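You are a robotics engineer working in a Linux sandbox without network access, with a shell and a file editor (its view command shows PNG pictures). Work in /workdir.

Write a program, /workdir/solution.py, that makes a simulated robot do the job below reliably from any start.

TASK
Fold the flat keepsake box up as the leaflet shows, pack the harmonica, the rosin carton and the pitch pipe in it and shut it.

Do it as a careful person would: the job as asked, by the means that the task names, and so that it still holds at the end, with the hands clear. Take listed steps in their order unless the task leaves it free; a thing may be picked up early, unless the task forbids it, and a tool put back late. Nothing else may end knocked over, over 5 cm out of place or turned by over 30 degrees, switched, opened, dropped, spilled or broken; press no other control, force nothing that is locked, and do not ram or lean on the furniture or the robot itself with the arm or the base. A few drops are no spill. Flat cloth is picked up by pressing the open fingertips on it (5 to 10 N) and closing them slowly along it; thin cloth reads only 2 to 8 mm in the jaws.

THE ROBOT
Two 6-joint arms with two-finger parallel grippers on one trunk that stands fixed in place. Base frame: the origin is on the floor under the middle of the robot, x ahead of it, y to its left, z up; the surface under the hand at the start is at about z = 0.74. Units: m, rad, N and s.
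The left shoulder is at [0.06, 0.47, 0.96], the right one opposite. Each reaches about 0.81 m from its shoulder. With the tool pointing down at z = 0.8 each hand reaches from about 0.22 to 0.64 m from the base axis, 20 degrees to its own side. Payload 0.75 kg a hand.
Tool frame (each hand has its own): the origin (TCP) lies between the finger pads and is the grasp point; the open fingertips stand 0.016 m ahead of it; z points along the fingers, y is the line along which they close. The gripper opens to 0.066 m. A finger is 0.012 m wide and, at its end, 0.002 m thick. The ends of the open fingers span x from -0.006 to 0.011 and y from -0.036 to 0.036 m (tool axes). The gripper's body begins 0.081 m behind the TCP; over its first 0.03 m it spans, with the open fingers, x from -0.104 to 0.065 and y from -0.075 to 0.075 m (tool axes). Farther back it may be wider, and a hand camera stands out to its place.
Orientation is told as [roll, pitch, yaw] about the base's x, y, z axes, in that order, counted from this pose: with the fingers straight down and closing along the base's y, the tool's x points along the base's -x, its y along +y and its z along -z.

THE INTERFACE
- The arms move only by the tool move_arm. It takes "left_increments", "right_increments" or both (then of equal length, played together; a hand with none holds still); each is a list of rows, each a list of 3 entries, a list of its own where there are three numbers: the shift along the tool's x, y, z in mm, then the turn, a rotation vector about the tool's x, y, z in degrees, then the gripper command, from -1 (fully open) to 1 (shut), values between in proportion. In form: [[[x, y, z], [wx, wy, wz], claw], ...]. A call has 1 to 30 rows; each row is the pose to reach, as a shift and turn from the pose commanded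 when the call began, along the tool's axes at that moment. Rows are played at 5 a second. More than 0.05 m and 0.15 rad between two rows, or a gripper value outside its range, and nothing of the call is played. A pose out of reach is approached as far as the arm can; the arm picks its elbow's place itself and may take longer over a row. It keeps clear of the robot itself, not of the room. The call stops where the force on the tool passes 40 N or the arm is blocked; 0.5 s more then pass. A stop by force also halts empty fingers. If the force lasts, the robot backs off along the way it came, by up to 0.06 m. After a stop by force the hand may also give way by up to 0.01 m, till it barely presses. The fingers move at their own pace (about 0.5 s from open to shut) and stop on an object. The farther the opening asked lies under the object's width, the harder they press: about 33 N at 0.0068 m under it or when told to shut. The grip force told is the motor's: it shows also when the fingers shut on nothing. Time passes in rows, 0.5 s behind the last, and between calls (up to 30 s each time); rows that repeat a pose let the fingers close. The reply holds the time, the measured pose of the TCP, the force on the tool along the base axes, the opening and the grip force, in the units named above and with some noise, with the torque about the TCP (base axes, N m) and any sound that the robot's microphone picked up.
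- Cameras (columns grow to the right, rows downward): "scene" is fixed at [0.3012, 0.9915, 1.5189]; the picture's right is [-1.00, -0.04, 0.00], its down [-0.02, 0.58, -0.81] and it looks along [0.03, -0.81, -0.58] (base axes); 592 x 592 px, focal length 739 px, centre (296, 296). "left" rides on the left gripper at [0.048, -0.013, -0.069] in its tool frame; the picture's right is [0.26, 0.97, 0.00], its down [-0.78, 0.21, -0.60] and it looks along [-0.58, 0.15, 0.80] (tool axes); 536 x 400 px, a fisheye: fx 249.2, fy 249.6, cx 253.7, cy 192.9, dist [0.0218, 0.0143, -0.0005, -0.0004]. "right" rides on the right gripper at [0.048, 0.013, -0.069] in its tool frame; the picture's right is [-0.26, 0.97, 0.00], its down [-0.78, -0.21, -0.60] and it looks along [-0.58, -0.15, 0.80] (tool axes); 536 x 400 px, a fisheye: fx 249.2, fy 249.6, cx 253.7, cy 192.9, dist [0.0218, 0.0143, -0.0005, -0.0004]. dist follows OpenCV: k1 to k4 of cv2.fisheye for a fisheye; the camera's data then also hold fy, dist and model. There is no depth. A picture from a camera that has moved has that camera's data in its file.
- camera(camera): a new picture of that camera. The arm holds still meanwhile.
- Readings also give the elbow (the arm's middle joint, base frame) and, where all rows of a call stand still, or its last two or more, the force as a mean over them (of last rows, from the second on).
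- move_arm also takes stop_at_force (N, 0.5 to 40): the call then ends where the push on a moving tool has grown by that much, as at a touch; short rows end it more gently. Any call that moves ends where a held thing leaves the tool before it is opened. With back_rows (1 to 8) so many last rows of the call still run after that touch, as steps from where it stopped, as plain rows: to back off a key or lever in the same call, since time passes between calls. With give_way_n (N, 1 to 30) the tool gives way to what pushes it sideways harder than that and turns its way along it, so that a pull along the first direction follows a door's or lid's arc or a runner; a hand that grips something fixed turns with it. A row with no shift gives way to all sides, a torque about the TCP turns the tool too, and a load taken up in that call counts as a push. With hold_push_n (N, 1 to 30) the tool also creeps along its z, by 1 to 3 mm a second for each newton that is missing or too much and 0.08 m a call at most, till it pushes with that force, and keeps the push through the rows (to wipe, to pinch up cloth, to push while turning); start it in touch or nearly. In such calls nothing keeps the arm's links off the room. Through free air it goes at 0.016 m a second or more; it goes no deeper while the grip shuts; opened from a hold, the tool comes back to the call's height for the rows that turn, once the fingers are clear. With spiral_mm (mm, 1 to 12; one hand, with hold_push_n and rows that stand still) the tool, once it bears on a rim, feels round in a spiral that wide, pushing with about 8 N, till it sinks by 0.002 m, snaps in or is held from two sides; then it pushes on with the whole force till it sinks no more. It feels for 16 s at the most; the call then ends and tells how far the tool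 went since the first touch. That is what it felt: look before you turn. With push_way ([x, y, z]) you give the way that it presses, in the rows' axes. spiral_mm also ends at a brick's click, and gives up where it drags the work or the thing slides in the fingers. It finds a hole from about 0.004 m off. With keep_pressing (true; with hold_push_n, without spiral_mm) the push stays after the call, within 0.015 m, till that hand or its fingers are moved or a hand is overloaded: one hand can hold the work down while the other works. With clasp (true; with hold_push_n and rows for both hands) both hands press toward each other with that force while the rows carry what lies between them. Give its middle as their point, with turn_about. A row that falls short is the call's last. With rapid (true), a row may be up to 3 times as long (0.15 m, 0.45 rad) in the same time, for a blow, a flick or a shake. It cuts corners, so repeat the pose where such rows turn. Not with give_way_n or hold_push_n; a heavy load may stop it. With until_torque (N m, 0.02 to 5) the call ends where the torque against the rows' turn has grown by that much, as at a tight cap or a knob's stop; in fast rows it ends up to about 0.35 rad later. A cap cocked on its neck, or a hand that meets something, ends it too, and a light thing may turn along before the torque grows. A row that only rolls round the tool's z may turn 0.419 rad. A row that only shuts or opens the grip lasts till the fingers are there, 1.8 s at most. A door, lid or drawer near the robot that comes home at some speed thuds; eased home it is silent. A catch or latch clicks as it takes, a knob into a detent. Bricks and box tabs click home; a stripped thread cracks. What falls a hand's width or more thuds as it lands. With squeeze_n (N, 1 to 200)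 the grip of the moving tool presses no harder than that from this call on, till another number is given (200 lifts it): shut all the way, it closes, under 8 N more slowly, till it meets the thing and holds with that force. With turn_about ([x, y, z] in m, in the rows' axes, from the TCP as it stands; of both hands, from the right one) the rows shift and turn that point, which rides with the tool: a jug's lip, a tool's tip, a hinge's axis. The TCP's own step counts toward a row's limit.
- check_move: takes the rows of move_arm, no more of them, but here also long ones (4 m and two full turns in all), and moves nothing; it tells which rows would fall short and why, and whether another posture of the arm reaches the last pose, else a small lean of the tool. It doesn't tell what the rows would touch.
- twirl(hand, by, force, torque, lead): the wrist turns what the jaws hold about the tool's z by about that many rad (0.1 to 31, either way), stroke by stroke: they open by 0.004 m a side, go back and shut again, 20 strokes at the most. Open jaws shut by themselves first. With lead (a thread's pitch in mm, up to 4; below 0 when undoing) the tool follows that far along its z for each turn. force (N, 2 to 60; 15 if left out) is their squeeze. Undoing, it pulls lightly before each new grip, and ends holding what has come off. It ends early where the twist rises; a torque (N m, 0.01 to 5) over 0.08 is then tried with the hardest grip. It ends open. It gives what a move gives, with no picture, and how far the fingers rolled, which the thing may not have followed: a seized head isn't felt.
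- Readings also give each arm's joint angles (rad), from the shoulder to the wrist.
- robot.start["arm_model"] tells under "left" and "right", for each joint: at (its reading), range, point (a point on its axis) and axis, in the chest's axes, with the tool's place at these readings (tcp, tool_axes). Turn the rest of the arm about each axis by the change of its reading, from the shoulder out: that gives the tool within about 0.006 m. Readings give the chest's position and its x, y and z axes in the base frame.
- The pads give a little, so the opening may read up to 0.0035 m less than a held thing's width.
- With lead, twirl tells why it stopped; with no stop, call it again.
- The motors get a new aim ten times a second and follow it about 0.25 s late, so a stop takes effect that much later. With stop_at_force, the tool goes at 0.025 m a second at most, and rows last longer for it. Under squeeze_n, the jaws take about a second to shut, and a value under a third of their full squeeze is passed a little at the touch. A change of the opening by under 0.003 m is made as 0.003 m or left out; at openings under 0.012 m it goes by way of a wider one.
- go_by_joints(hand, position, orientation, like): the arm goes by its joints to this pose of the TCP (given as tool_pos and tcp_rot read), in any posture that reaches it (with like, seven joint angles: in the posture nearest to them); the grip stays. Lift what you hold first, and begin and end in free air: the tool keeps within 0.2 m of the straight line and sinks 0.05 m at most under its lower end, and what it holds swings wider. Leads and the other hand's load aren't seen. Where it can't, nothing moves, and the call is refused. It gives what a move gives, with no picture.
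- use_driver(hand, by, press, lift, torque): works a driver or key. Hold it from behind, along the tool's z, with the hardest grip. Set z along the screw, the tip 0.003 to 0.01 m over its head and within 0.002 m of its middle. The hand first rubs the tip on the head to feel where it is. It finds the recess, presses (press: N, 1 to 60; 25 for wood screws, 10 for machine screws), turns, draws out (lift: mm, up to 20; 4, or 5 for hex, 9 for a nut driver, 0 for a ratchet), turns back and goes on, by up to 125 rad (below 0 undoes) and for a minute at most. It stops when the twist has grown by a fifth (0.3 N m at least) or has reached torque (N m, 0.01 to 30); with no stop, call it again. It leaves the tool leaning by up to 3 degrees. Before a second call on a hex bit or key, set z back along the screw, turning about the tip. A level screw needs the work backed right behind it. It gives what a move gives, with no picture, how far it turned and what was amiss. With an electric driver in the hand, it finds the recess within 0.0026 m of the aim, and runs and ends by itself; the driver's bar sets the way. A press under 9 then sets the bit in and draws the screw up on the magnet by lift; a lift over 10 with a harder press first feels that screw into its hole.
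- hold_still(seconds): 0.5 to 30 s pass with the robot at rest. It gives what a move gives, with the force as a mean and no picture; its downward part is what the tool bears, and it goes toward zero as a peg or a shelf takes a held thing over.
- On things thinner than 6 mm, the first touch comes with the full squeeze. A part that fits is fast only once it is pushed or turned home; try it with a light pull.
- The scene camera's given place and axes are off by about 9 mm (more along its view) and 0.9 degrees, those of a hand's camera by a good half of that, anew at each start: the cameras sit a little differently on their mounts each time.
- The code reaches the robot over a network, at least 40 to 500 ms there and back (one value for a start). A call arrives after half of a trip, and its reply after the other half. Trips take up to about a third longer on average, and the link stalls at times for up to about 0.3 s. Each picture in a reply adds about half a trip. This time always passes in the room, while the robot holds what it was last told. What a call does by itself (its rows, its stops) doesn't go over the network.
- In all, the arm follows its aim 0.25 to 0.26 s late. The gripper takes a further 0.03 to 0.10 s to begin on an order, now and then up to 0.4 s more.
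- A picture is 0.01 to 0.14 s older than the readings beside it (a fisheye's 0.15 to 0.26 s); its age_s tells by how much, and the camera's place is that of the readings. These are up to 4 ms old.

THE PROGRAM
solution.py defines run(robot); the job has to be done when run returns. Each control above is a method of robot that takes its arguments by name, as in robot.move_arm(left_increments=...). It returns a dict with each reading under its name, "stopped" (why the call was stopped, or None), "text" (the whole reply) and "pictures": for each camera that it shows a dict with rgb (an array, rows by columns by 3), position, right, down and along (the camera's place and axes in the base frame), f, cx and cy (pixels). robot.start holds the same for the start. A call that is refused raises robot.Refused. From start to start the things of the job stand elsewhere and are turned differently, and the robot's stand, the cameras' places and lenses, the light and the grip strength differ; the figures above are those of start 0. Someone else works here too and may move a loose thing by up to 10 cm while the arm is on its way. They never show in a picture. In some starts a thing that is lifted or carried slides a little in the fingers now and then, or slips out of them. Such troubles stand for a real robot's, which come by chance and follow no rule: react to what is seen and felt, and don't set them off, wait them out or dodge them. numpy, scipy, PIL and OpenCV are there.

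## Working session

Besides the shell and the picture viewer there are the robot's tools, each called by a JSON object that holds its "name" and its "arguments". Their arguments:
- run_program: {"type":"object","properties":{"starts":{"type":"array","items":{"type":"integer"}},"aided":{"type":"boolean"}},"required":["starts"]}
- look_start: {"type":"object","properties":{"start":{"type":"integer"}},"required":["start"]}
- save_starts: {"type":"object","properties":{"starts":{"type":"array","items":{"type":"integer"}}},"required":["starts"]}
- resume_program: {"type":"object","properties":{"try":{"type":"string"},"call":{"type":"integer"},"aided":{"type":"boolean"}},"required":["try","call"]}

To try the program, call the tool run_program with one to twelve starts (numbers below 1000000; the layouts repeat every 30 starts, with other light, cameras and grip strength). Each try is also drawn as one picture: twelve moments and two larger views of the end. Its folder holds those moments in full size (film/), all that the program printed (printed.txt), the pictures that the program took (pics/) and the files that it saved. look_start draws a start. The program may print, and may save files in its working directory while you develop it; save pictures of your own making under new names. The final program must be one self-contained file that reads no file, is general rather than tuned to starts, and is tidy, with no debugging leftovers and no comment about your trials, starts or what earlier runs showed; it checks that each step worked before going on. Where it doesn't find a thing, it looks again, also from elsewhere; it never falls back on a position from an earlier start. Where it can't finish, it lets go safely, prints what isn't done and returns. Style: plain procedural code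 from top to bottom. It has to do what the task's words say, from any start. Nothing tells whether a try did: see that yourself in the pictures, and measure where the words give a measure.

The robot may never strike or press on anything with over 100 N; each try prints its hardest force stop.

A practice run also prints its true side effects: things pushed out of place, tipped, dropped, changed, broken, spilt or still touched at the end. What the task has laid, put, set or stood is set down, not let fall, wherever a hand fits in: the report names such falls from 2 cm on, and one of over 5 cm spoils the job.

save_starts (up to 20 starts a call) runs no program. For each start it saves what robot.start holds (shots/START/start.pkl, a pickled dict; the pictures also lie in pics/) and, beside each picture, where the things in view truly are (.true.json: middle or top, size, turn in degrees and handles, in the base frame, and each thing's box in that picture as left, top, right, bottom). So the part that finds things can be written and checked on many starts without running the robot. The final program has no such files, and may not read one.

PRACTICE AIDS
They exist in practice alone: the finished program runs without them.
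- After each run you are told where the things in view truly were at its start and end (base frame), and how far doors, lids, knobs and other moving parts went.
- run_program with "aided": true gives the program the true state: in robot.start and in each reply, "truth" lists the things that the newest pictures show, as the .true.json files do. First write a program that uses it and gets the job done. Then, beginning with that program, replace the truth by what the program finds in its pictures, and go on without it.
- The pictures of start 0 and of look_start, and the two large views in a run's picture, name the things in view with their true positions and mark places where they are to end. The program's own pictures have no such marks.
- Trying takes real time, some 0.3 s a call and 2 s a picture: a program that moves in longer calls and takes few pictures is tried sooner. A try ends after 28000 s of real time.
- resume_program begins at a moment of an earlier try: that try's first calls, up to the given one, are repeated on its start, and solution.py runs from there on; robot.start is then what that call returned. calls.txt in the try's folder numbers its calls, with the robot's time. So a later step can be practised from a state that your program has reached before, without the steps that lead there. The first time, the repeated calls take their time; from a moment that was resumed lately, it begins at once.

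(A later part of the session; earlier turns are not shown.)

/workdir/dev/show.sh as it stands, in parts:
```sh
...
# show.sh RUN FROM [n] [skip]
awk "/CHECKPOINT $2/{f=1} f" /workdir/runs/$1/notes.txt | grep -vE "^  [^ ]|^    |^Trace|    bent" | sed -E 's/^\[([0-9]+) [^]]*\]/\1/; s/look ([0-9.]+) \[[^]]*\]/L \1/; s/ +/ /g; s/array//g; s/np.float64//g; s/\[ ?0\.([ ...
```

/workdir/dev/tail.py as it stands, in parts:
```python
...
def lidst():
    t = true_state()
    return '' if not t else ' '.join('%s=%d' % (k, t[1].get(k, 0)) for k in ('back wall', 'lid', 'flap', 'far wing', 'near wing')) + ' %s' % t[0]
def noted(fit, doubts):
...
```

```bash
cd /workdir; cp -r src dev/src_bak8; grep -l SABOTAGE runs/081_*/notes.txt | cut -c15-16 | tr '\n' ' '; echo; sed -n '/CHECKPOINT pack/,$p' runs/081_start72/notes.txt | grep -v '^  File\|^    [a-z]\|Traceback' | sed 's/np.float64//g; s/back wall/bw/; s/ wing//g' | cut -c1-175 | head -60
```

```text
32 44 57 76 80 85 
[1313 2330s 2523s] CHECKPOINT pack
[1325 2349s 2534s]    pin 50.000 [ 0.3 -1.   2.8] [ -3.4 121.4  19.9]
[1331 2365s 2550s]    push 121.000 bw=36 lid=30 flap=87 far=57 near=56 [ 0.364 -0.036 17.   ]
   MOVE 1332 [-6  6  0] -4 _run_code>shut>enter_wings
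[1332 2367s 2554s]    near ready bw=91 lid=27 flap=87 far=57 near=56 [ 0.358 -0.03  13.   ]
   MOVE 1333 [ 1 -7  0] -1 shut>enter_wings>lift
[1336 2375s 2568s]    both bw=91 lid=30 flap=87 far=58 near=56 [ 0.359 -0.036 11.   ] [ 2.957  3.035 -5.166] [-2.524  0.929 -2.282]
   MOVE 1337 [11  8  0] -4 enter_wings>pressing>together
[1337 2376s 2570s]    both bw=91 lid=26 flap=87 far=108 near=73 [ 0.37  -0.028  7.   ] [-3.645 -0.992 -0.812] [2.428 1.591 2.708]
[1338 2377s 2572s]    both bw=91 lid=28 flap=87 far=117 near=78 [ 0.374 -0.027  8.   ] [ 6.82   5.136 -2.928] [-2.775  1.474  0.128]
   MOVE 1339 [8 0 1] -2 enter_wings>pressing>together
[1339 2378s 2575s]    both bw=91 lid=32 flap=86 far=117 near=84 [ 0.382 -0.027  6.   ] [ 0.447  3.165 -2.831] [ 7.534 -2.893  1.53 ]
[1340 2379s 2576s]    both bw=91 lid=40 flap=85 far=65 near=84 [ 0.384 -0.029  5.   ] [ 2.957  4.433 -3.565] [ 9.492 -4.229  4.81 ]
   MOVE 1341 [-1  6 -1] 1 enter_wings>pressing>together
[1341 2380s 2578s]    both bw=91 lid=44 flap=91 far=58 near=89 [ 0.383 -0.023  6.   ] [ 5.427  8.564 -3.97 ] [14.222 -3.561 11.427]
   MOVE 1342 [ 4 -3  6] -3 enter_wings>pressing>together
[1342 2381s 2580s]    both bw=91 lid=52 flap=93 far=40 near=87 [ 0.387 -0.026  3.   ] [ 6.672  7.593 -2.003] [12.629 -2.443 16.653]
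   MOVE 1343 [ 38 -39   4] -25 enter_wings>pressing>together
[1343 2383s 2583s]    both bw=91 lid=34 flap=92 far=50 near=56 [  0.425  -0.065 -22.   ] [-22.37  -19.431   9.852] [10.447 -2.363  3.303]
[1344 2384s 2585s]    both bw=91 lid=35 flap=88 far=50 near=56 [  0.424  -0.065 -22.   ] [1.146 0.088 5.261] [1.233 0.494 1.985]
[1345 2385s 2586s]    both bw=91 lid=34 flap=88 far=50 near=56 [  0.424  -0.065 -23.   ] [-0.26   0.666  0.687] [-0.255 -0.399  1.076]
   MOVE 1348 [  1 -10  -7] 5 shut>enter_wings>let_lid_back
[1355 2416s 2613s]    guesses [(39493, (0.21), [41, 10, 82, 58, 58]), (29385, (0.12), [61, 43, 84, 88, 88])]
[1355 2416s 2613s] look 0.21 [ 0.416 -0.066 -7.367] [-9.428  9.091 10.633] backW=41~5.0/44 lid=10~6.9/22 flap=82~2.7/88 farWg=58~4.0/50 nearWg=58~4.0/56
[1361 2432s 2625s]    guesses [(41118, (0.87), [46, 18, 78, 55, 52]), (23583, (0.11), [63, 42, 84, 88, 88])]
[1361 2432s 2625s] look 0.87 [  0.424  -0.075 -17.554] [-1.479  0.103  0.446] backW=46~2.0/44 lid=18~2.5/22 flap=78~1.5/88 farWg=55~2.5/50 nearWg=52~2.3/56
[1367 2447s 2635s]    guesses [(40042, (0.89), [45, 20, 85, 55, 54]), (23769, (0.2), [60, 50, 84, 89, 88])]
[1367 2447s 2635s] look 0.89 [  0.423  -0.075 -17.514] [-1.557 -0.022  0.486] backW=45~2.0/44 lid=20~2.3/22 flap=85~1.5/88 farWg=55~2.1/50 nearWg=54~1.3/56
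[1378 2473s 2654s] shift w 2.2 True
[1383 2483s 2661s] look 0.83 [ 0.364 -0.036 16.699] [-1.231 -0.272 -0.301] farWg=55~2.0/50
[1394 2509s 2678s]    pin 30.840 [-0.4  0.3 15. ] [ 0.7 93.1 56.9]
[1400 2525s 2702s]    push 121.000 bw=43 lid=37 flap=88 far=50 near=56 [ 0.365 -0.036 17.   ]
[1401 2527s 2704s]    near ready bw=43 lid=37 flap=88 far=50 near=56 [ 0.365 -0.036 17.   ]
[1405 2533s 2711s]    both bw=86 lid=38 flap=88 far=56 near=57 [ 0.365 -0.035 17.   ] [ 3.365  2.217 -3.426] [-1.585  0.981 -2.022]
[1406 2534s 2713s]    both bw=85 lid=36 flap=88 far=103 near=86 [ 0.366 -0.032 16.   ] [-3.916  0.682 -1.837] [1.224 1.146 2.605]
   MOVE 1407 [8 3 1] 0 enter_wings>pressing>together
[1407 2535s 2715s]    both bw=84 lid=37 flap=88 far=120 near=92 [ 0.374 -0.029 16.   ] [ 6.955  6.201 -1.12 ] [-0.919  0.549  1.706]
[1408 2536s 2717s]    both bw=84 lid=47 flap=84 far=115 near=98 [ 0.376 -0.03  15.   ] [ 7.902  6.519 -2.082] [ 3.892 -1.921  0.594]
[1409 2537s 2719s]    both bw=84 lid=54 flap=82 far=112 near=99 [ 0.378 -0.032 14.   ] [11.165  7.066 -3.016] [ 5.864 -3.659  1.582]
[1410 2538s 2721s]    both bw=84 lid=59 flap=82 far=110 near=101 [ 0.378 -0.032 14.   ] [12.208 10.081 -5.325] [ 7.543 -2.776  2.788]
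   MOVE 1411 [ 4 -4  7] -3 enter_wings>pressing>together
[1411 2539s 2723s]    both bw=84 lid=67 flap=83 far=110 near=103 [ 0.382 -0.036 11.   ] [10.447  8.304 -2.342] [ 4.052 -0.835  2.699]
   MOVE 1412 [-13  -5  -9] 2 shut>enter_wings>together
[1412 2540s 2726s]    both bw=84 lid=67 flap=83 far=87 near=88 [ 0.369 -0.041 13.   ] [-0.375 -1.172  2.668] [ 1.611 -1.32  -1.97 ]
[1413 2541s 2727s]    both bw=84 lid=67 flap=83 far=87 near=88 [ 0.369 -0.041 13.   ] [0.742 0.819 1.022] [-0.612 -1.121 -0.38 ]
[1421 2564s 2742s]    guesses [(15896, (0.4), [7, 0, 84, 58, 58]), (41958, (0.9), [83, 70, 77, 88, 88])]
[1421 2564s 2742s] look 0.90 [ 0.366 -0.041 12.759] [-3.432 -0.015 -0.241] backW=83~0.8/87 lid=70~0.8/67 flap=77~1.2/83 farWg=88~4.0/87 nearWg=88~4.0/88
[1427 2580s 2750s]    both bw=91 lid=71 flap=83 far=87 near=88 [ 0.369 -0.041 13.   ] [ 0.149 -0.448  0.584] [0.224 0.698 3.264]
[1428 2581s 2752s]    tucked bw=91 lid=71 flap=108 far=87 near=88 [ 0.369 -0.041 13.   ]
[1430 2584s 2757s]    away bw=91 lid=78 flap=96 far=88 near=88 [ 0.371 -0.043 12.   ]
   MOVE 1431 [4 7 0] 1 _run_code>shut>tuck_flap
[1432 2587s 2762s]    home bw=91 lid=79 flap=97 far=88 near=88 [ 0.375 -0.036 13.   ] [0.363 0.007 0.819] [ -7.9 -11.2  25. ]
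[1443 2617s 2780s]    guesses [(48573, (0.28), [37, 2, 84, 58, 58]), (77117, (0.84), [89, 79, 90, 88, 88]), (77101, (0.85), [90, 78, 93, 88, 88])]
[1443 2617s 2780s] look 0.84 [ 0.374 -0.037 12.851] [-1.265 -1.653 -0.149] lid=79~1.0/78 flap=90~8.0/96
[1450 2637s 2791s]    both bw=90 lid=78 flap=96 far=88 near=88 [ 0.375 -0.035 13.   ] [ 1.102 -0.305  0.115] [ 1.993 -0.166  3.519]
   MOVE 1451 [ 2 -8  0] -2 shut>tuck_flap>go
[1451 2639s 2793s]    tucked bw=90 lid=78 flap=96 far=88 near=88 [ 0.377 -0.043 11.   ]
[1453 2642s 2798s]    away bw=90 lid=79 flap=96 far=88 near=88 [ 0.377 -0.043 11.   ]
[1455 2645s 2803s]    home bw=91 lid=79 flap=97 far=88 near=88 [ 0.38  -0.038 11.   ] [0.368 0.012 0.821] [ -9.4 -12.2  23.6]
[1466 2674s 2823s]    guesses [(51423, (0.12), [39, 17, 84, 58, 58]), (78726, (0.87), [89, 79, 102, 88, 88]), (78723, (0.86), [90, 78, 87, 88, 88])]
```

```bash
cd /workdir; python3 - <<'E'
import glob,re
for f in sorted(glob.glob('runs/081_*/notes.txt')):
    t=open(f).read(); sab='SAB' if 'SABOTAGE' in t else '   '; t=t[t.index('CHECKPOINT pack'):]
    out=[]
    for blk in t.split('   pin ')[1:]:
        pin=blk.split('\n')[0][:60]
        b=re.findall(r'both back wall=\d+ lid=(\d+) flap=\d+ far wing=(\d+) near wing=(\d+) \[ *(\S+) +(\S+) +(\S+) *\]',blk)
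        out.append(' '.join('%s:%s/%s'%x[:3] for x in b[:9])+' yaw '+'>'.join(x[5].rstrip('.') for x in (b[0],b[2],b[min(8,len(b)-1)])))
    print(f[14:16],sab,'\n       '.join(out), '| tucks',t.count('tucked'),'shifts',t.count('shift w'))
E
```

```text
32 SAB 31:63/58 29:86/78 28:80/78 35:79/74 40:77/73 40:77/74 28:75/67 28:62/60 28:62/57 yaw 15>15>16
       31:63/58 32:86/85 33:101/103 37:118/116 44:114/117 50:111/117 56:110/118 59:87/87 58:87/87 yaw 15>15>15 | tucks 1 shifts 1
44 SAB 29:62/59 26:92/73 27:91/73 33:90/67 40:88/69 41:91/68 28:74/62 28:67/58 28:62/58 yaw 12>11>11
       31:62/59 29:95/90 32:115/101 43:117/110 50:113/111 56:111/111 66:110/112 64:87/87 64:87/87 yaw 18>18>14 | tucks 1 shifts 1
48     29:64/68 27:101/88 30:115/94 34:113/106 41:110/108 48:108/110 59:108/111 61:87/87 60:87/87 yaw 12>12>11 | tucks 1 shifts 0
57 SAB 30:61/60 26:94/71 25:92/72 32:90/67 41:83/66 42:83/64 42:83/60 29:61/59 29:61/59 yaw 10>7>-3
       32:61/59 31:96/88 31:117/98 39:118/108 47:114/109 50:112/109 62:110/109 61:87/87 61:87/87 yaw 16>16>13 | tucks 1 shifts 1
61     30:62/63 28:97/94 28:110/105 35:119/111 41:114/113 49:113/113 57:111/113 59:87/87 58:87/87 yaw 15>15>13 | tucks 1 shifts 0
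63     31:62/64 29:93/95 30:106/108 36:119/116 43:114/116 49:113/116 58:111/117 60:87/87 59:87/87 yaw 17>16>16 | tucks 1 shifts 1
64     31:62/57 29:96/88 30:113/100 35:117/108 43:113/109 50:111/109 59:109/110 61:87/87 61:87/87 yaw 16>17>13 | tucks 1 shifts 0
72     30:58/56 26:108/73 28:117/78 32:117/84 40:65/84 44:58/89 52:40/87 34:50/56 35:50/56 yaw 11>8>-22
       38:56/57 36:103/86 37:120/92 47:115/98 54:112/99 59:110/101 67:110/103 67:87/88 67:87/88 yaw 17>16>13 | tucks 9 shifts 1
76 SAB 29:61/57 26:95/68 25:92/71 31:89/65 39:88/64 42:83/62 44:85/57 45:85/53 33:60/52 yaw 10>6>-5
       33:61/56 32:93/94 34:108/102 41:118/113 48:114/114 54:112/114 60:111/114 61:87/87 61:87/87 yaw 16>16>14 | tucks 1 shifts 1
79     30:60/61 28:98/86 30:118/95 35:115/105 42:111/106 49:110/106 61:109/106 61:87/87 61:87/87 yaw 14>14>12 | tucks 1 shifts 0
80 SAB 30:62/62 28:87/77 27:86/77 34:83/74 40:80/73 40:80/73 26:61/63 26:61/63 26:61/63 yaw 13>12>-4
       30:63/62 29:95/95 31:113/101 36:119/110 43:114/111 50:112/112 60:110/112 63:87/87 62:87/87 yaw 17>17>14 | tucks 1 shifts 1
85 SAB 30:62/63 28:91/77 28:88/77 34:87/71 40:85/70 41:90/69 28:73/64 28:65/63 28:62/63 yaw 12>11>11
       31:63/63 30:96/98 31:110/107 38:118/114 44:114/114 50:113/114 61:112/115 61:87/87 60:87/87 yaw 17>17>15 | tucks 1 shifts 1
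```

```bash
cd /workdir; ls; wc -l src/*.py; ls dev; ls runs | tail -15; cat dev/mk.sh
```

```text
__pycache__
dev
pics
runs
shots
solution.py
src
start0
v
  408 src/1core.py
  309 src/2see.py
  160 src/3cal.py
  127 src/4look.py
  111 src/5move.py
  329 src/6fold.py
  120 src/7pack.py
  181 src/8shut.py
   58 src/9run.py
 1803 total
avg.npy
calib.py
calres.pkl
chain.py
dry.py
dry2.py
e1.py
e10.py
e11.py
e12.py
e13.py
e14.py
e15.py
e16.py
e17.py
e18.py
e19.py
e2.py
e20.py
e21.py
e3.py
e4.py
e5.py
e6.py
e7.py
e8.py
e9.py
ed.py
edge.py
fake.py
finger.py
kin.py
layouts.py
lib0.py
lib1.py
lib2.py
mk.sh
mont.py
moved.py
odd.py
off.py
outline.py
plot.py
prim.py
rect.py
scan.py
show.sh
slips.py
src_bak1
src_bak2
src_bak3
src_bak4
src_bak5
src_bak6
src_bak7
src_bak8
tail.py
v1.py
v10.py
v11.py
v12.py
v13.py
v14.py
v2.py
v3.py
v4.py
v5.py
v6.py
v7.py
v8.py
v9.py
x1.py
x2.py
x3.py
x4.py
x5.py
x6.py
x7.py
x8.py
078_start58
078_start59
078_start67
081_start32
081_start44
081_start48
081_start57
081_start61
081_start63
081_start64
081_start72
081_start76
081_start79
081_start80
081_start85
#!/bin/bash
cd /workdir; cat src/[1-9]*.py dev/tail.py dev/$1.py > solution.py; python3 -m pyflakes solution.py 2>/dev/null | head; python3 -m py_compile solution.py
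```

```bash
cd /workdir; cat src/1core.py src/5move.py
```

```text
"""Fold the keepsake box, pack the harmonica, the rosin carton and the pitch pipe, and shut it.

Box frame: u runs across the box away from the robot, v toward its front wall, z up from the table.
Lengths are in m, forces in N, joint angles in rad and all other angles in degrees.
"""
import re

import cv2
import numpy as np
from scipy.ndimage import map_coordinates
from scipy.spatial.transform import Rotation

TABLE = 0.74
CARD = 0.003
EX, EY, UP = np.eye(3)
ZERO = np.zeros(3)
HANDS = ('left', 'right')
FINGERS_DOWN = np.diag([-1.0, 1.0, -1.0])
OPEN = 0.066
TIP = np.array([0.0037, 0, 0.016])      # between the fingertips, in tool axes
WRIST = 0.2                             # from the wrist to the TCP
REACH = 0.588                           # from the shoulder to the wrist
JOINTS = [0, 1, 3, 4, 5, 6]
FRICTION = np.array([2.0, 12.6, 7.0, 3.0, 3.5, 3.5]) / 1000     # how far a joint trails its aim
SAG = np.array([0, 35, 18, 40, 10, 0]) / 1000                   # per m of lever under gravity
STIFFNESS = np.array([86, 340, 290, 22, 75, 20.0])              # N m / rad

NOW = {}        # the robot and its newest reply
ARM = {}        # per hand: kinematics, calibration and last command
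BOX = {}        # 'pose' (x, y, turn) and 'folds' (angle of each panel)


# ---------------------------------------------------------------- geometry

def sin(degrees):
    return np.sin(np.radians(degrees))


def cos(degrees):
    return np.cos(np.radians(degrees))


def norm(vector):
    return np.linalg.norm(vector)


def unit(vector):
    return vector / np.linalg.norm(vector, axis=-1, keepdims=True)


def matrix(rotvec):
    return cv2.Rodrigues(np.array(rotvec, float))[0]


def rotvec(R):
    return Rotation.from_matrix(R).as_rotvec()


def rot(axis, degrees):
    return matrix(unit(axis) * np.radians(degrees))


def down(closing):
    """The tool pointing straight down, its fingers closing along a level direction."""
    return np.array([np.cross(closing, -UP), closing, -UP]).T


def between(a, b, share):
    return a[0] + (b[0] - a[0]) * share, matrix(rotvec(b[1] @ a[1].T) * share) @ a[1]


def steps(a, b, step, turn):
    """How many rows of at most that step and turn lead from one pose to another."""
    return int(max(norm(b[0] - a[0]) / step, norm(rotvec(b[1] @ a[1].T)) / turn)) + 1


def adjust(residuals, x, spread, scale, rounds=2):
    """Robust least squares with a prior of that spread round zero; gives x and its uncertainty."""
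    for _ in range(rounds):
        r = residuals(x)
        J = np.array([residuals(x + 1e-4 * step) - r for step in np.diag(spread)]).T / 1e-4
        weight = 0.25 / (scale ** 2 + r ** 2)
        covariance = np.linalg.inv(J.T @ (J * weight[:, None]) + np.eye(len(x)))
        x = x - spread * (covariance @ (J.T @ (weight * r) + x / spread))
    return x, spread * np.sqrt(np.diag(covariance))


# ---------------------------------------------------------------- the arms

def forward(hand, q):
    """TCP position, tool axes and Jacobian at these joint angles."""
    arm = ARM[hand]
    R, shift, axes, points = np.eye(3), ZERO, [], []
    for axis, point, angle in zip(arm['axes'], arm['points'], q - arm['at']):
        axes.append(R @ axis)
        points.append(R @ point + shift)
        turn = matrix(axis * angle)
        shift, R = shift + R @ (point - turn @ point), R @ turn
    p = R @ arm['tcp'] + shift
    return p, R @ arm['tool'], np.vstack([np.cross(axes, p - points).T, np.transpose(axes)])


def inverse(hand, p, R, q):
    """Joint angles near q for a pose, and whether the arm can take them."""
    for _ in range(40):
        here, axes, J = forward(hand, q)
        error = np.r_[p - here, rotvec(R @ axes.T)]
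        if abs(error).max() < 1e-5:
            break
        step = np.linalg.solve(J.T @ J + 1e-6 * np.eye(6), J.T @ error)
        q = q + step * min(1, 0.3 / abs(step).max())
    low, high = ARM[hand]['range'].T
    return q, abs(error).max() < 1e-4 and (q > low + 0.03).all() and (q < high - 0.03).all() and q[2] > 0.4


def posture(hand, p, R):
    """Joint angles with the wrist unflipped for a true TCP pose, or None."""
    arm = ARM[hand]
    to_wrist, at_rest = p - WRIST * R[:, 2] - arm['shoulder'], arm['tcp'] - arm['shoulder']
    if norm(to_wrist) > REACH + 0.008:
        return None
    swing = arm['at'][0] + np.arctan2(at_rest[1], at_rest[0]) - np.arctan2(to_wrist[1], to_wrist[0])
    for roll in (0, 2, -2):
        q = inverse(hand, p - arm['base'], R, np.array([swing, 0.5, 1.3, 0, 1.3, roll]))[0]
        q[5] = (q[5] + np.pi) % (2 * np.pi) - np.pi
        q, good = inverse(hand, p - arm['base'], R, q)
        if good and q[4] > 0.1 and abs(q[3]) < 2:
            return q
    return None


def clear_of_trunk(p, R):
    corners = [(x, y, z) for x, side, z in ((0.028, 0.075, -0.1), (-0.028, 0.075, -0.1), (-0.104, 0.024, -0.12),
                                            (0.065, 0.03, -0.08), (0, 0.03, -0.25)) for y in (side, -side)]
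    return (p[0] + corners @ R[0]).min() > 0.18


def reachable(hand, poses):
    """Whether the fingertips can go through these poses one after the other."""
    arm = ARM[hand]
    poses = [(pose[0] - pose[1] @ TIP, pose[1]) for pose in poses]
    q = posture(hand, *poses[0])
    for p, R in poses:
        if q is None or not clear_of_trunk(p, R) or norm(p - WRIST * R[:, 2] - arm['shoulder']) > REACH + 0.008:
            return False
        q, good = inverse(hand, p - arm['base'], R, q)
        if not good or abs(q[5] - arm['offsets'][5]) > 2.95:
            return False
    return True


def read_pose(hand):
    reply = NOW['reply']
    turn = Rotation.from_euler('xyz', reply[hand + '_tcp_rot']).as_matrix()
    return np.array(reply[hand + '_tool_pos'], float), turn @ FINGERS_DOWN


def true_pose(hand):
    arm = ARM[hand]
    p, R, _ = forward(hand, arm['q'] + arm['offsets'])
    return p + arm['base'], R


def finger(side, opening):
    """The tip of one finger, in tool axes."""
    return TIP + EY * side * opening / 2


def where(hand, tip=TIP):
    p, R = true_pose(hand)
    return p + R @ tip


def width(hand):
    return NOW['reply'][hand + '_grip_width']


def force(hand):
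    return np.array(NOW['reply'][hand + '_ft_force'])


def set_up(robot):
    NOW.update(robot=robot, reply=robot.start, clicked=False)
    chest = np.array(robot.start['chest position'])
    for hand in HANDS:
        model = robot.start['arm_model'][hand]
        picture = robot.start['pictures'][hand]
        p, R = read_pose(hand)
        points = np.array(model['point'])[JOINTS] + chest
        arm = ARM[hand] = dict(
            at=np.array(model['at'])[JOINTS], range=np.array(model['range'])[JOINTS], points=points,
            axes=unit(np.array(model['axis'])[JOINTS]), shoulder=points[1], tcp=model['tcp'] + chest,
            tool=Rotation.from_matrix(np.transpose(model['tool_axes'])).as_matrix(),
            offsets=np.zeros(6), base=ZERO, bias=np.zeros(6), lag=np.zeros(6), strain=np.zeros(6),
            command=(p + 0.007 * UP, FINGERS_DOWN), opening=OPEN, carrying=False,
            mount=(R.T @ (picture['position'] - p),
                   R.T @ np.c_[picture['right'], picture['down'], picture['along']]))
        arm['q'] = arm['wanted'] = inverse(hand, p, R, arm['at'])[0]
        arm['aim'] = true_pose(hand)


# ---------------------------------------------------------------- moving

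def row(point, R, opening, push=ZERO, tip=TIP):
    """One step of a move: that tip at that point, pushing with that force."""
    return point - R @ tip, R, opening, push, tip


def commands(hand, rows):
    """The poses to command so that the soft joints bring the tool where the rows want it."""
    arm = ARM[hand]
    q, lag, result = arm['wanted'], arm['lag'], []
    for p, R, opening, push, tip in rows:
        goal, good = inverse(hand, p - arm['base'], R, q + arm['offsets'])
        if not good:
            raise RuntimeError(f'the {hand} hand cannot reach {np.round(p, 3)}')
        goal = goal - arm['offsets']
        lag, q = np.clip(lag + (goal - q) / 0.0007, -1, 1), goal
        J = forward(hand, q)[2]
        strain = (J[:3].T @ push + J[3:].T @ np.cross(R @ tip, push)) / STIFFNESS
        lag, arm['strain'] = np.clip(lag + (strain - arm['strain']) / 0.002, -1, 1), strain
        if push[2] < 0:     # in touch, the lead given against friction would add to the push
            extra = np.linalg.solve(J.T, STIFFNESS * lag * FRICTION)[2] * min(1, -push[2] / 10)
            strain = strain - (J[2] + np.cross(R @ tip, UP) @ J[3:]) * extra / STIFFNESS
        pose = forward(hand, q + strain + lag * FRICTION + SAG * J[2] + arm['bias'])[:2]
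        result.append(pose + (dict(opening=opening, wanted=q, lag=lag, aim=(p, R)),))
    return result


def subdivide(plans):
    """Split the commands of both hands alike where a step is too long for one row."""
    last = {hand: ARM[hand]['command'] for hand in plans}
    result = {hand: [] for hand in plans}
    for i in range(max(map(len, plans.values()))):
        goal = {hand: plan[min(i, len(plan) - 1)] for hand, plan in plans.items()}
        count = max(steps(last[hand], goal[hand], 0.045, 0.14) for hand in plans)
        for hand in plans:
            result[hand] += [between(last[hand], goal[hand], (k + 1) / count) + goal[hand][2:] for k in range(count)]
        last = goal
    return result


def send(plans, **options):
    """Play the first 30 commands of each plan and note the joint angles that come of it."""
    increments = {}
    for hand, plan in plans.items():
        p0, R0 = ARM[hand]['command']
        increments[hand + '_increments'] = [
            [(R0.T @ (p - p0) * 1000).tolist(), np.degrees(rotvec(R0.T @ R)).tolist(),
             float(np.clip(1 - 2 * state['opening'] / OPEN, -1, 1))] for p, R, state in plan[:30]]
    reply = NOW['reply'] = NOW['robot'].move_arm(**increments, **options)
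    for hand in HANDS:
        ARM[hand]['q'] = inverse(hand, *read_pose(hand), np.array(reply[hand + '_joint angles'])[JOINTS])[0]
    NOW['clicked'] |= 'click' in reply['text']
    return reply


def slacken(hand):
    ARM[hand].update(command=read_pose(hand), wanted=ARM[hand]['q'], aim=true_pose(hand))


def recover(moving, why):
    """A stop lets both arms go slack; one that was holding the box down takes that up again."""
    holding = {hand: dict(ARM[hand]) for hand in HANDS
               if hand not in moving and ARM[hand]['strain'].any() and f'{hand} hand' not in why}
    for hand in HANDS:
        slacken(hand)
    for hand, before in holding.items():
        plan = [between(ARM[hand]['command'], before['command'], k / 4) + (before,) for k in (1, 2, 3, 4)]
        if send(subdivide({hand: plan}))['stopped']:
            recover(HANDS, why)
        else:
            ARM[hand].update(before, q=ARM[hand]['q'])


def play(moves, free=False, **options):
    """Play the rows of one or both hands; False if a force stopped them.

    After a move through free air, what is left of the error corrects later commands.
    """
    plans, hindered = {hand: commands(hand, rows) for hand, rows in moves.items()}, 0
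    while all(plans.values()):
        plans = subdivide(plans)
        reply = send(plans, **options)
        short = re.search(r'out of reach.*?row (\d+)', reply['text'])
        done, hindered = (int(short.group(1)), hindered + 1) if short else (30, hindered)
        for hand, plan in plans.items():
            arm = ARM[hand]
            p, R, state = plan[:done][-1]
            arm.update(state, command=(p, R))
            if f'{hand} hand out of reach' in reply['text']:
                slacken(hand)
                arm['command'] = commands(hand, [arm['aim'] + (0, ZERO, TIP)])[0][:2]
        if reply['stopped']:
            recover(plans, reply['stopped'])
            if 'held thing' not in reply['stopped'] or any(ARM[hand]['carrying'] for hand in plans):
                return False
            done = max(1, int(re.search(r'row (\d+)', reply['stopped']).group(1)) - 1)
        if hindered > 12:
            raise RuntimeError('the robot is in its own way')
        plans = {hand: plan[done:] for hand, plan in plans.items()}
    if free:
        for hand in moves:
            arm = ARM[hand]
            arm['bias'] = arm['bias'] + 0.8 * np.where(abs(arm['lag']) > 0.99, arm['wanted'] - arm['q'], 0)
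            arm['wanted'] = arm['q']
    return True


def path(hand, poses, step=0.025, tip=TIP, push=ZERO):
    """Rows along straight lines through poses (point, axes, opening); None keeps what was."""
    arm = ARM[hand]
    here, opening, rows = (arm['aim'][0] + arm['aim'][1] @ tip, arm['aim'][1]), arm['opening'], []
    for point, R, asked in poses:
        goal = np.array(point, float), here[1] if R is None else R
        opening = opening if asked is None else asked
        count = steps(here, goal, step, 0.1)
        rows += [row(*between(here, goal, (k + 1) / count), opening, push, tip) for k in range(count)]
        here = goal
    return rows


def go(hand, point, R=None, opening=None, step=0.025, tip=TIP, free=False):
    return play({hand: path(hand, [(point, R, opening)], step, tip)}, free)


def stay(hand, opening=None, count=2, push=ZERO, free=False, **options):
    arm = ARM[hand]
    opening = arm['opening'] if opening is None else opening
    return play({hand: [arm['aim'] + (opening, push, TIP)] * count}, free, **options)


def arrive(hand, point, R=None, opening=None, step=0.025, tip=TIP):
    """Go to a pose in free air and take out what is left of the error."""
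    return go(hand, point, R, opening, step, tip, True) and stay(hand, free=True)


def relax(hand):
    """Stop pushing: aim where the hand is."""
    ARM[hand].update(aim=true_pose(hand), wanted=ARM[hand]['q'], lag=np.zeros(6), strain=np.zeros(6))
    return stay(hand, count=3)


def press(hand, newtons):
    arm = ARM[hand]
    return play({hand: [arm['aim'] + (arm['opening'], -UP * newtons * k / 4, TIP) for k in (1, 2, 3, 4)]})


def bear(hand, rows, target=27, **options):
    """Play rows while pressing down, and steer that press toward the target; True once it is near."""
    arm = ARM[hand]
    rows = [(p, R, opening, push - UP * arm['press'], tip) for p, R, opening, push, tip in rows]
    if play({hand: rows}, **options):
        change = np.clip(0.7 * min(target - force(hand)[2], 34 - norm(force(hand))), -7, 7)
    else:
        change, arm['overloaded'] = -5, True
    arm['press'] = np.clip(arm['press'] + change, 5, 50)
    return abs(target - force(hand)[2]) < 4


def within_reach(hand, step):
    """The same row, drawn level toward the shoulder as far as the arm's length asks."""
    p, R = step[:2]
    to_wrist = p - WRIST * R[:, 2] - ARM[hand]['shoulder']
    level = to_wrist * [1, 1, 0]
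    excess = norm(level) - np.sqrt(max(REACH ** 2 - to_wrist[2] ** 2, 0.01))
    return (p - unit(level) * max(excess, 0),) + step[1:]


def lift(hand, height, opening=None):
    """Leave a touch gently and rise by that much."""
    start = where(hand)
    rows = path(hand, [(start + 0.008 * UP, None, opening)], 0.003)
    rows += [within_reach(hand, row(start + z * UP, *rows[-1][1:3]))
             for z in np.linspace(0.008, height, int(height / 0.025) + 2)[1:]]
    return play({hand: rows})


def travel(hand, point, R, opening=None, tip=TIP, clear=0.09):
    """Rise to a clear height over the table, swing over by the joints and come down to a pose."""
    arm = ARM[hand]
    opening = arm['opening'] if opening is None else opening
    here, point = where(hand, tip), np.array(point, float)
    floor = TABLE + clear
    rows = path(hand, [(np.r_[here[:2], max(here[2], floor)], None, None)], tip=tip)
    rows = [within_reach(hand, step) for step in rows]
    top = np.r_[point[:2], max(point[2], floor)]
    first = inverse(hand, rows[-1][0] - arm['base'], rows[-1][1], arm['wanted'] + arm['offsets'])[0]
    last = posture(hand, *within_reach(hand, row(top, R, opening, tip=tip))[:2])
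    if last is None:
        raise RuntimeError(f'the {hand} hand cannot get over {np.round(point, 3)}')
    count = int(abs((last - first) * [1.5, 1.5, 1.5, 1, 1, 1]).max() / 0.12) + 1
    for k in range(count):
        p, axes, _ = forward(hand, first + (last - first) * (k + 1) / count)
        p = p + arm['base']
        p[2] = max(p[2], floor - (axes @ tip)[2])
        while k < count - 1 and not clear_of_trunk(p, axes):
            p[0] += 0.004
        rows.append(within_reach(hand, (p, axes, opening, ZERO, tip)))
    count = int((top[2] - point[2]) / 0.025) + 1
    rows += [within_reach(hand, row(top + (point - top) * (k + 1) / count, R, opening, tip=tip)) for k in range(count)]
    if not play({hand: rows}, True) and not arm['carrying']:
        raise RuntimeError(f'the {hand} hand met something on its way')


def park(hand, clear=0.2):
    side = 1 if hand == 'left' else -1
    travel(hand, [0.3, 0.3 * side if side > 0 else -0.42, TABLE + max(clear, 0.24)], FINGERS_DOWN, OPEN, clear=clear)


# ---------------------------------------------------------------- moving and holding the box

SPOTS = {       # where the box has to lie for the arms to reach what a step needs
    'far side': (0.35, -0.17, 0), 'near side': (0.405, -0.24, 0), 'ears': (0.375, -0.26, 0),
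    'inner wall': (0.375, -0.26, 0), 'front wall': (0.331, -0.16, 0), 'flap': (0.385, -0.1, 0),
    'near wing': (0.385, -0.1, 0), 'far wing': (0.385, -0.1, -20), 'lid': (0.338, -0.11, 0), 'shut': (0.363, -0.037, 17)}


def first_reachable(hand, ways, what):
    """The first of several ways, each a list of poses, that the hand can follow."""
    for way in ways:
        if reachable(hand, [pose[:2] for pose in way]):
            return way
    raise RuntimeError(f'the {hand} hand cannot reach {what}')


def carried_along(spot, place, closing):
    """Poses of a hand that stays at one place on the box while the box goes to a spot."""
    change = spot - BOX['pose']
    count = int(max(norm(change[:2]) / 0.012, abs(change[2]) / 3, 2)) + 1
    poses = [BOX['pose'] + change * share for share in np.linspace(0, 1, count + 1)]
    return [(np.r_[pose[:2], TABLE] + rot(UP, pose[2]) @ place, down(rot(UP, pose[2]) @ closing)) for pose in poses]


def pin(hand, point, R, newtons):
    """Hold the box down with the shut fingertips."""
    arm = ARM[hand]
    over(hand, point + 0.04 * UP, R, 0)
    arrive(hand, point + 0.012 * UP)
    go(hand, point + 0.001 * UP, step=0.004)
    press(hand, 12)
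    arm['press'], rows = 16, [arm['aim'] + (0, ZERO, TIP)] * 2
    for _ in range(5):
        if bear(hand, rows, newtons):
            break


def withdraw(*hands):
    for hand in hands:
        lift(hand, 0.02)
        park(hand, box_top() + 0.035)


def drag_ways(hand, spot, rows):
    """Ways for one hand's fingertips to stay on the flat box while it goes to a spot, the most upright first."""
    across = unit(np.cross(UP, ARM[hand]['shoulder'] - at(0, rows[0], 0)))
    return [[(point, rot(across, lean) @ down(sign * across)) for point, _ in carried_along(spot, [u, v, CARD], EY)]
            for lean in (0, 20, 35) for v in rows for u in (0, 0.06, -0.06) for sign in (-1, 1)]


def drag(spot):
    """Slide the flat box under the fingertips; it takes both hands to turn it."""
    ways = {}
    if abs(spot[2] - BOX['pose'][2]) > 2:
        ways = {'left': way for way in drag_ways('left', spot, (0.18,))[::-1] if reachable('left', way)}
    if not ways:
        spot = np.r_[spot[:2], BOX['pose'][2]]
    rows = (-0.2, -0.12) if ways else (-0.06, -0.12, -0.2)
    ways['right'] = first_reachable('right', drag_ways('right', spot, rows), 'the flat box')
    withdraw('right')
    for hand, way in ways.items():
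        pin(hand, *way[0], 16)
    note('drag', list(ways), [(force(h), ARM[h]['press']) for h in ways])
    play({hand: [row(point, R, 0, 5.5 * unit(way[-1][0] - way[0][0] + 1e-6) - ARM[hand]['press'] * UP) for point, R in way]
          for hand, way in ways.items()})
    note('   dragged', [(force(h), (where(h) - ways[h][-1][0]) * 1000) for h in ways])
    withdraw(*ways)
    BOX['pose'] = spot


def dip(hand, point, R, opening, height):
    """Come down from that height over a point, the fingers round a panel; False if they landed on it."""
    over(hand, point + (height + 0.012) * UP, R, opening)
    arrive(hand, point + height * UP)
    return go(hand, point, step=0.008) and where(hand)[2] < point[2] + 0.006


def shift(spot):
    """Slide the box by a raised side, lifted a little so that the table does not hold it back."""
    hand = 'right'
    u = 0.093 + 0.03 * cos(BOX['folds']['far side'])
    way = first_reachable(hand, [carried_along(spot, [side * u, v, 0.032], -EX) for side in SIDES
                                 for v in (-0.01, -0.03, -0.05) if BOX['folds'][SIDES[side] + ' side'] > 70], 'the box')
    if dip(hand, *way[0], 0.045, 0.028) and stay(hand, 0, 5, squeeze_n=24) and 0.001 < width(hand) < 0.008:
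        go(hand, way[0][0] + 0.007 * UP, step=0.004)
        arrive(hand, way[-1][0] + 0.007 * UP, way[-1][1], step=0.012)
        go(hand, way[-1][0] + 0.002 * UP, step=0.004)
        BOX['pose'] = spot
    note('shift w %.1f' % (width(hand) * 1000), BOX['pose'] is spot)
    stay(hand, max(width(hand), 0.03), 3)
    lift(hand, 0.05)


def bring_box(step, slack=0.012, farther=0):
    """Move the box to the spot for a step, unless it lies within that slack of it."""
    spot = SPOTS[step] + farther * EX
    for _ in range(6):
        off = BOX['pose'] - spot
        if norm(off[:2]) < slack and abs(off[2]) < slack * 300:
            return
        if where('left')[1] < 0.25:
            withdraw('left')
        if BOX['folds']['far side'] > 70:
            shift(spot)
        else:
            drag(spot)
        look_over('right')
        slack += 0.001
    raise RuntimeError('the box could not be moved into place')
```

```bash
cd /workdir; cat src/8shut.py src/9run.py
```

```text
# ---------------------------------------------------------------- the lid

LID_STATES = {      # likely angles of back wall, lid and wings
    'flat': (0, 0, 58), 'started': (20, 2, 58), 'raised': (37, 13, 58), 'entered': (91, 61, 88), 'shut': (90, 89, 88)}


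def on_lid(u, swing, along, off):
    """A point along the lid from its hinge and off its outer face, the lid swung up that far from flat."""
    v, z = 0.051 * heading(180 - min(swing, 90)) + along * heading(180 - swing) + off * heading(270 - swing)
    return at(u, v - 0.0965, z + CARD / 2)


def lid_swing():
    return BOX['folds']['back wall'] + BOX['folds']['lid']


def lid_guesses(states):
    return [{'back wall': wall, 'lid': lid, 'flap': 84, 'far wing': wings, 'near wing': wings}
            for wall, lid, wings in map(LID_STATES.get, states)]


def look_at_lid(hand, *states):
    """Measure how the lid stands, which is thought to be near one of these states."""
    doubts = {'back wall': 10, 'lid': 10, 'flap': 5, 'far wing': 4, 'near wing': 4}
    look(hand, [(-0.12, -0.05), (0.12, 0.02)], (0, -0.07), doubts, 0.36, lid_guesses(states))


def start_lid():
    """Lift the lid by a wing, so that it rests high enough for a hand to get under it."""
    hand = 'right'
    for turn in range(4):
        if lid_swing() > 15:
            return
        bring_box('lid')
        withdraw('right')
        U = box_axes()[0]
        pin('left', at(0.01, 0.003, CARD), rot(U, -25) @ down(U), 22)
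        u = 0.087 + 0.028 * cos(BOX['folds']['far wing'])
        way = [(on_lid(u, swing, 0.065, -0.02), rot(U, -0.35 * swing) @ down(-U), None)
               for swing in np.r_[np.linspace(max(lid_swing(), 0), 94 + 4 * turn, 19), np.linspace(94, 55, 7)]]
        over(hand, way[0][0] + 0.05 * UP, way[0][1], 0.035)
        arrive(hand, way[0][0], step=0.012)
        stay(hand, 0, 4, squeeze_n=20)
        note('wing w %.1f' % (width(hand) * 1000))
        if width(hand) > 0.001:
            play({hand: path(hand, way)})
            BOX['folds'].update({'back wall': 18, 'lid': 2})
        stay(hand, 0.03, 3)
        go(hand, where(hand) + true_pose(hand)[1] @ [0, 0, -0.03] + 0.02 * UP)
        withdraw('right', 'left')
        look_at_lid(hand, 'flat', 'started', 'raised')
    raise RuntimeError('the lid does not stay off the table')


def pushing(swing, along=0.14, off=0.004, u=0, twist=0, opening=0):
    """A pose of the right hand with one fingertip on the lid's outer face."""
    U, V = box_axes()
    R = rot(UP * sin(swing) - V * cos(swing), -twist) @ rot(U, np.clip(160 - swing, 15, min(70, 36 + swing))) @ down(U)
    return on_lid(u, swing, along, off) - R[:, 1] * opening / 2, R, opening


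def push_lid_up(u):
    """With the left hand on the front wall, push back wall and lid up until the lid leans over the box."""
    hand, swing, U = 'right', lid_swing(), box_axes()[0]
    withdraw('right')
    pin('left', at(0, 0.093, 0.056), rot(U, -45) @ down(U), 18)
    note('   pin', ARM['left']['press'], force('left'), inbox('left'))
    travel(hand, *pushing(swing, 0.22, 0.04, u), clear=box_top() + 0.05)
    arrive(hand, *pushing(swing, off=0.03, u=u))
    for swings in np.array_split(np.linspace(swing, 121, 33), 3):
        play({hand: path(hand, [pushing(each, u=u) for each in swings])}, True)
    note('   push', swings[-1], lidst())


def let_lid_back(u):
    """Follow the lid as it springs back, and take the right hand from under it."""
    play({'right': path('right', [pushing(swing, u=u) for swing in range(120, 24, -4)] + [pushing(28, 0.22, 0.02, u)])})
    BOX['folds'].update(lid_guesses(['raised'])[0])
    park('right', box_top() + 0.05)


def stand_lid():
    start_lid()
    bring_box('shut', 0.007)
    push_lid_up(0)
    let_lid_back(0)
    lift('left', 0.04)
    look_at_lid('left', 'started', 'raised')


def together(left, right, squeeze=ZERO):
    """Move both hands through their poses in step, pushing toward each other with that force."""
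    rows = dict(left=path('left', left, push=-squeeze), right=path('right', right, push=squeeze))
    count = max(map(len, rows.values()))
    play({hand: [own[((k + 1) * len(own) - 1) // count] for k in range(count)] for hand, own in rows.items()}, True)
    note('   both', lidst(), *[(true_pose(k)[0] - ARM[k]['aim'][0]) * 1000 for k in HANDS])


def enter_wings():
    """Press both wings in and bring the lid down between the hands till they are inside the box."""
    U, V = box_axes()
    slant = U * cos(54) + V * sin(54)

    def far(swing, u):
        return on_lid(u, swing, 0.135, -0.023), rot(np.cross(UP, slant), 54) @ down(np.cross(slant, UP)), 0

    def near(swing, u, off=0.004):      # one finger on the lid, the other round its edge on the wing
        return pushing(swing, off=off, u=0.06 - u, twist=25, opening=OPEN)

    def pressing(swings, u=0.077):
        u = NOW.get('sabotage', u)
        together([far(swing, u) for swing in swings], [near(swing, u) for swing in swings], 5 * U)

    push_lid_up(-0.057)
    play({'right': path('right', [pushing(121, u=-0.057, opening=OPEN), near(121, 0.117)])}, True)
    note('   near ready', lidst())
    lift('left', 0.02)
    point, R, _ = far(121, 0.12)
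    go('left', point + 0.07 * V + 0.005 * U, R)
    go('left', point, free=True)
    together([far(121, 0.105)], [near(121, 0.105)])
    biases = {hand: ARM[hand]['bias'] for hand in HANDS}
    pressing([121], 0.09)
    pressing([121])
    for swing in range(128, 153, 8):
        pressing([swing - 4, swing])
        landed = any(true_pose(hand)[0][2] > ARM[hand]['aim'][0][2] + 0.012 for hand in HANDS)
        if landed:      # a wing stands on a side
            swing = 121
            pressing([swing])
            break
    NOW.pop('sabotage', None)
    for hand in HANDS:
        ARM[hand]['bias'] = biases[hand]
    together([far(swing, 0.105)], [near(swing, 0.105)])
    together([far(swing, 0.125)], [near(swing, 0.117) if landed else near(swing, 0.105, 0.04)])
    go('left', where('left') + 0.08 * V + 0.03 * UP)
    if landed:
        go('right', *pushing(121, u=-0.057, opening=OPEN))
        let_lid_back(-0.057)
    else:
        BOX['folds'].update(lid_guesses(['entered'])[0])
        park('right', 0.24)


def tuck_flap():
    """Lower the lid, push the flap in behind the front wall, and press the lid home."""
    U, swing = box_axes()[0], min(lid_swing(), 160)
    R = rot(U, -56) @ down(U)
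    over('left', at(0, 0.17, 0.09), rot(U, -30) @ down(U), 0)
    arrive('left', at(0, 0.135, 0.08), R)
    over('right', *pushing(swing, off=0.03))
    stay('right', free=True)
    together([(at(0, 0.118, 0.073), R, 0)], [pushing(each) for each in np.linspace(swing + 2, 163.5, 4)])
    go('left', at(0, 0.079, 0.073), step=0.008)
    note('   tucked', lidst())
    play({'right': path('right', [pushing(each) for each in (165, 167, 169, 171)])})
    go('left', at(0, 0.13, 0.08))
    note('   away', lidst())
    play({'right': path('right', [pushing(each) for each in (173, 175, 177, 179, 180)])})
    press('right', 10)
    note('   home', lidst(), where('right'), force('right'))
    BOX['folds'].update({'lid': 85})
    withdraw('right', 'left')


def shut():
    for _ in range(5):
        if lid_swing() < 140:
            bring_box('shut', 0.012)
            enter_wings()
            look_at_lid('left', 'raised', 'entered')
        else:
            tuck_flap()
            look('right', [(-0.16, 0), (0.16, 0)], (0, 0), {'lid': 8, 'flap': 8}, 0.22,
                 lid_guesses(['raised', 'entered', 'shut']))
            if lid_swing() > 175:
                return
    raise RuntimeError('the lid does not stay shut')


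# ---------------------------------------------------------------- the job

STEPS = (       # what has to be done, how, and how to see where things stand if that went wrong
    ('finding the flat box', calibrate, lambda: None),
    ('making room for the box', make_room, lambda: look_over('right')),
    ('raising the far side', lambda: crease('far side'), lambda: look_at_fold('right', 'far side', 35)),
    ('raising the near side', lambda: crease('near side'), lambda: look_at_fold('right', 'near side', 35)),
    ('folding the ears in', fold_ears, look_at_ears),
    ('locking the front wall', close_front, look_at_front),
    ('creasing the flap', lambda: crease('flap'), lambda: look_at_fold('right', 'flap', 35)),
    ('creasing the near wing', lambda: crease('near wing'), lambda: look_at_fold('right', 'near wing', 35)),
    ('creasing the far wing', lambda: crease('far wing'), lambda: look_at_fold('right', 'far wing', 35)),
    ('raising the back wall and lid', stand_lid, lambda: look_at_lid('right', 'flat', 'started', 'raised')),
    ('packing the three things', pack, lambda: look_at_lid('left', 'started', 'raised')),
    ('shutting the lid', shut, lambda: look_at_lid('left', 'raised', 'entered', 'shut')))


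def let_go():
    """Put down what is carried, open both hands and take them out of the way."""
    for hand in HANDS:
        try:
            relax(hand)
            if ARM[hand]['carrying']:
                ARM[hand]['carrying'] = False
                go(hand, np.r_[where(hand)[:2], TABLE + 0.008], step=0.008)
            stay(hand, min(width(hand) + 0.012, OPEN), 3)
            lift(hand, 0.06)
            park(hand, 0.24)
        except (RuntimeError, NOW['robot'].Refused) as error:
            print(f'The {hand} hand could not be parked: {error}.')


def attempt(what, step, look_again):
    """Do one step; if it goes wrong, let go, look again and go on from what is seen."""
    for turn in range(3):
        try:
            if turn:
                look_again()
            step()
            return True
        except (RuntimeError, NOW['robot'].Refused) as error:
            print(f'Trouble in {what}: {error}.')
            say(traceback.format_exc())
            let_go()
    return False


def run(robot):
    set_up(robot)
    for number, step in enumerate(STEPS):
        if not attempt(*step):
            print('Not done:', ', '.join(what for what, _, _ in STEPS[number:]) + '.')
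            return
    for hand in HANDS:
        park(hand)
    print('The box is folded, packed and shut.')
```

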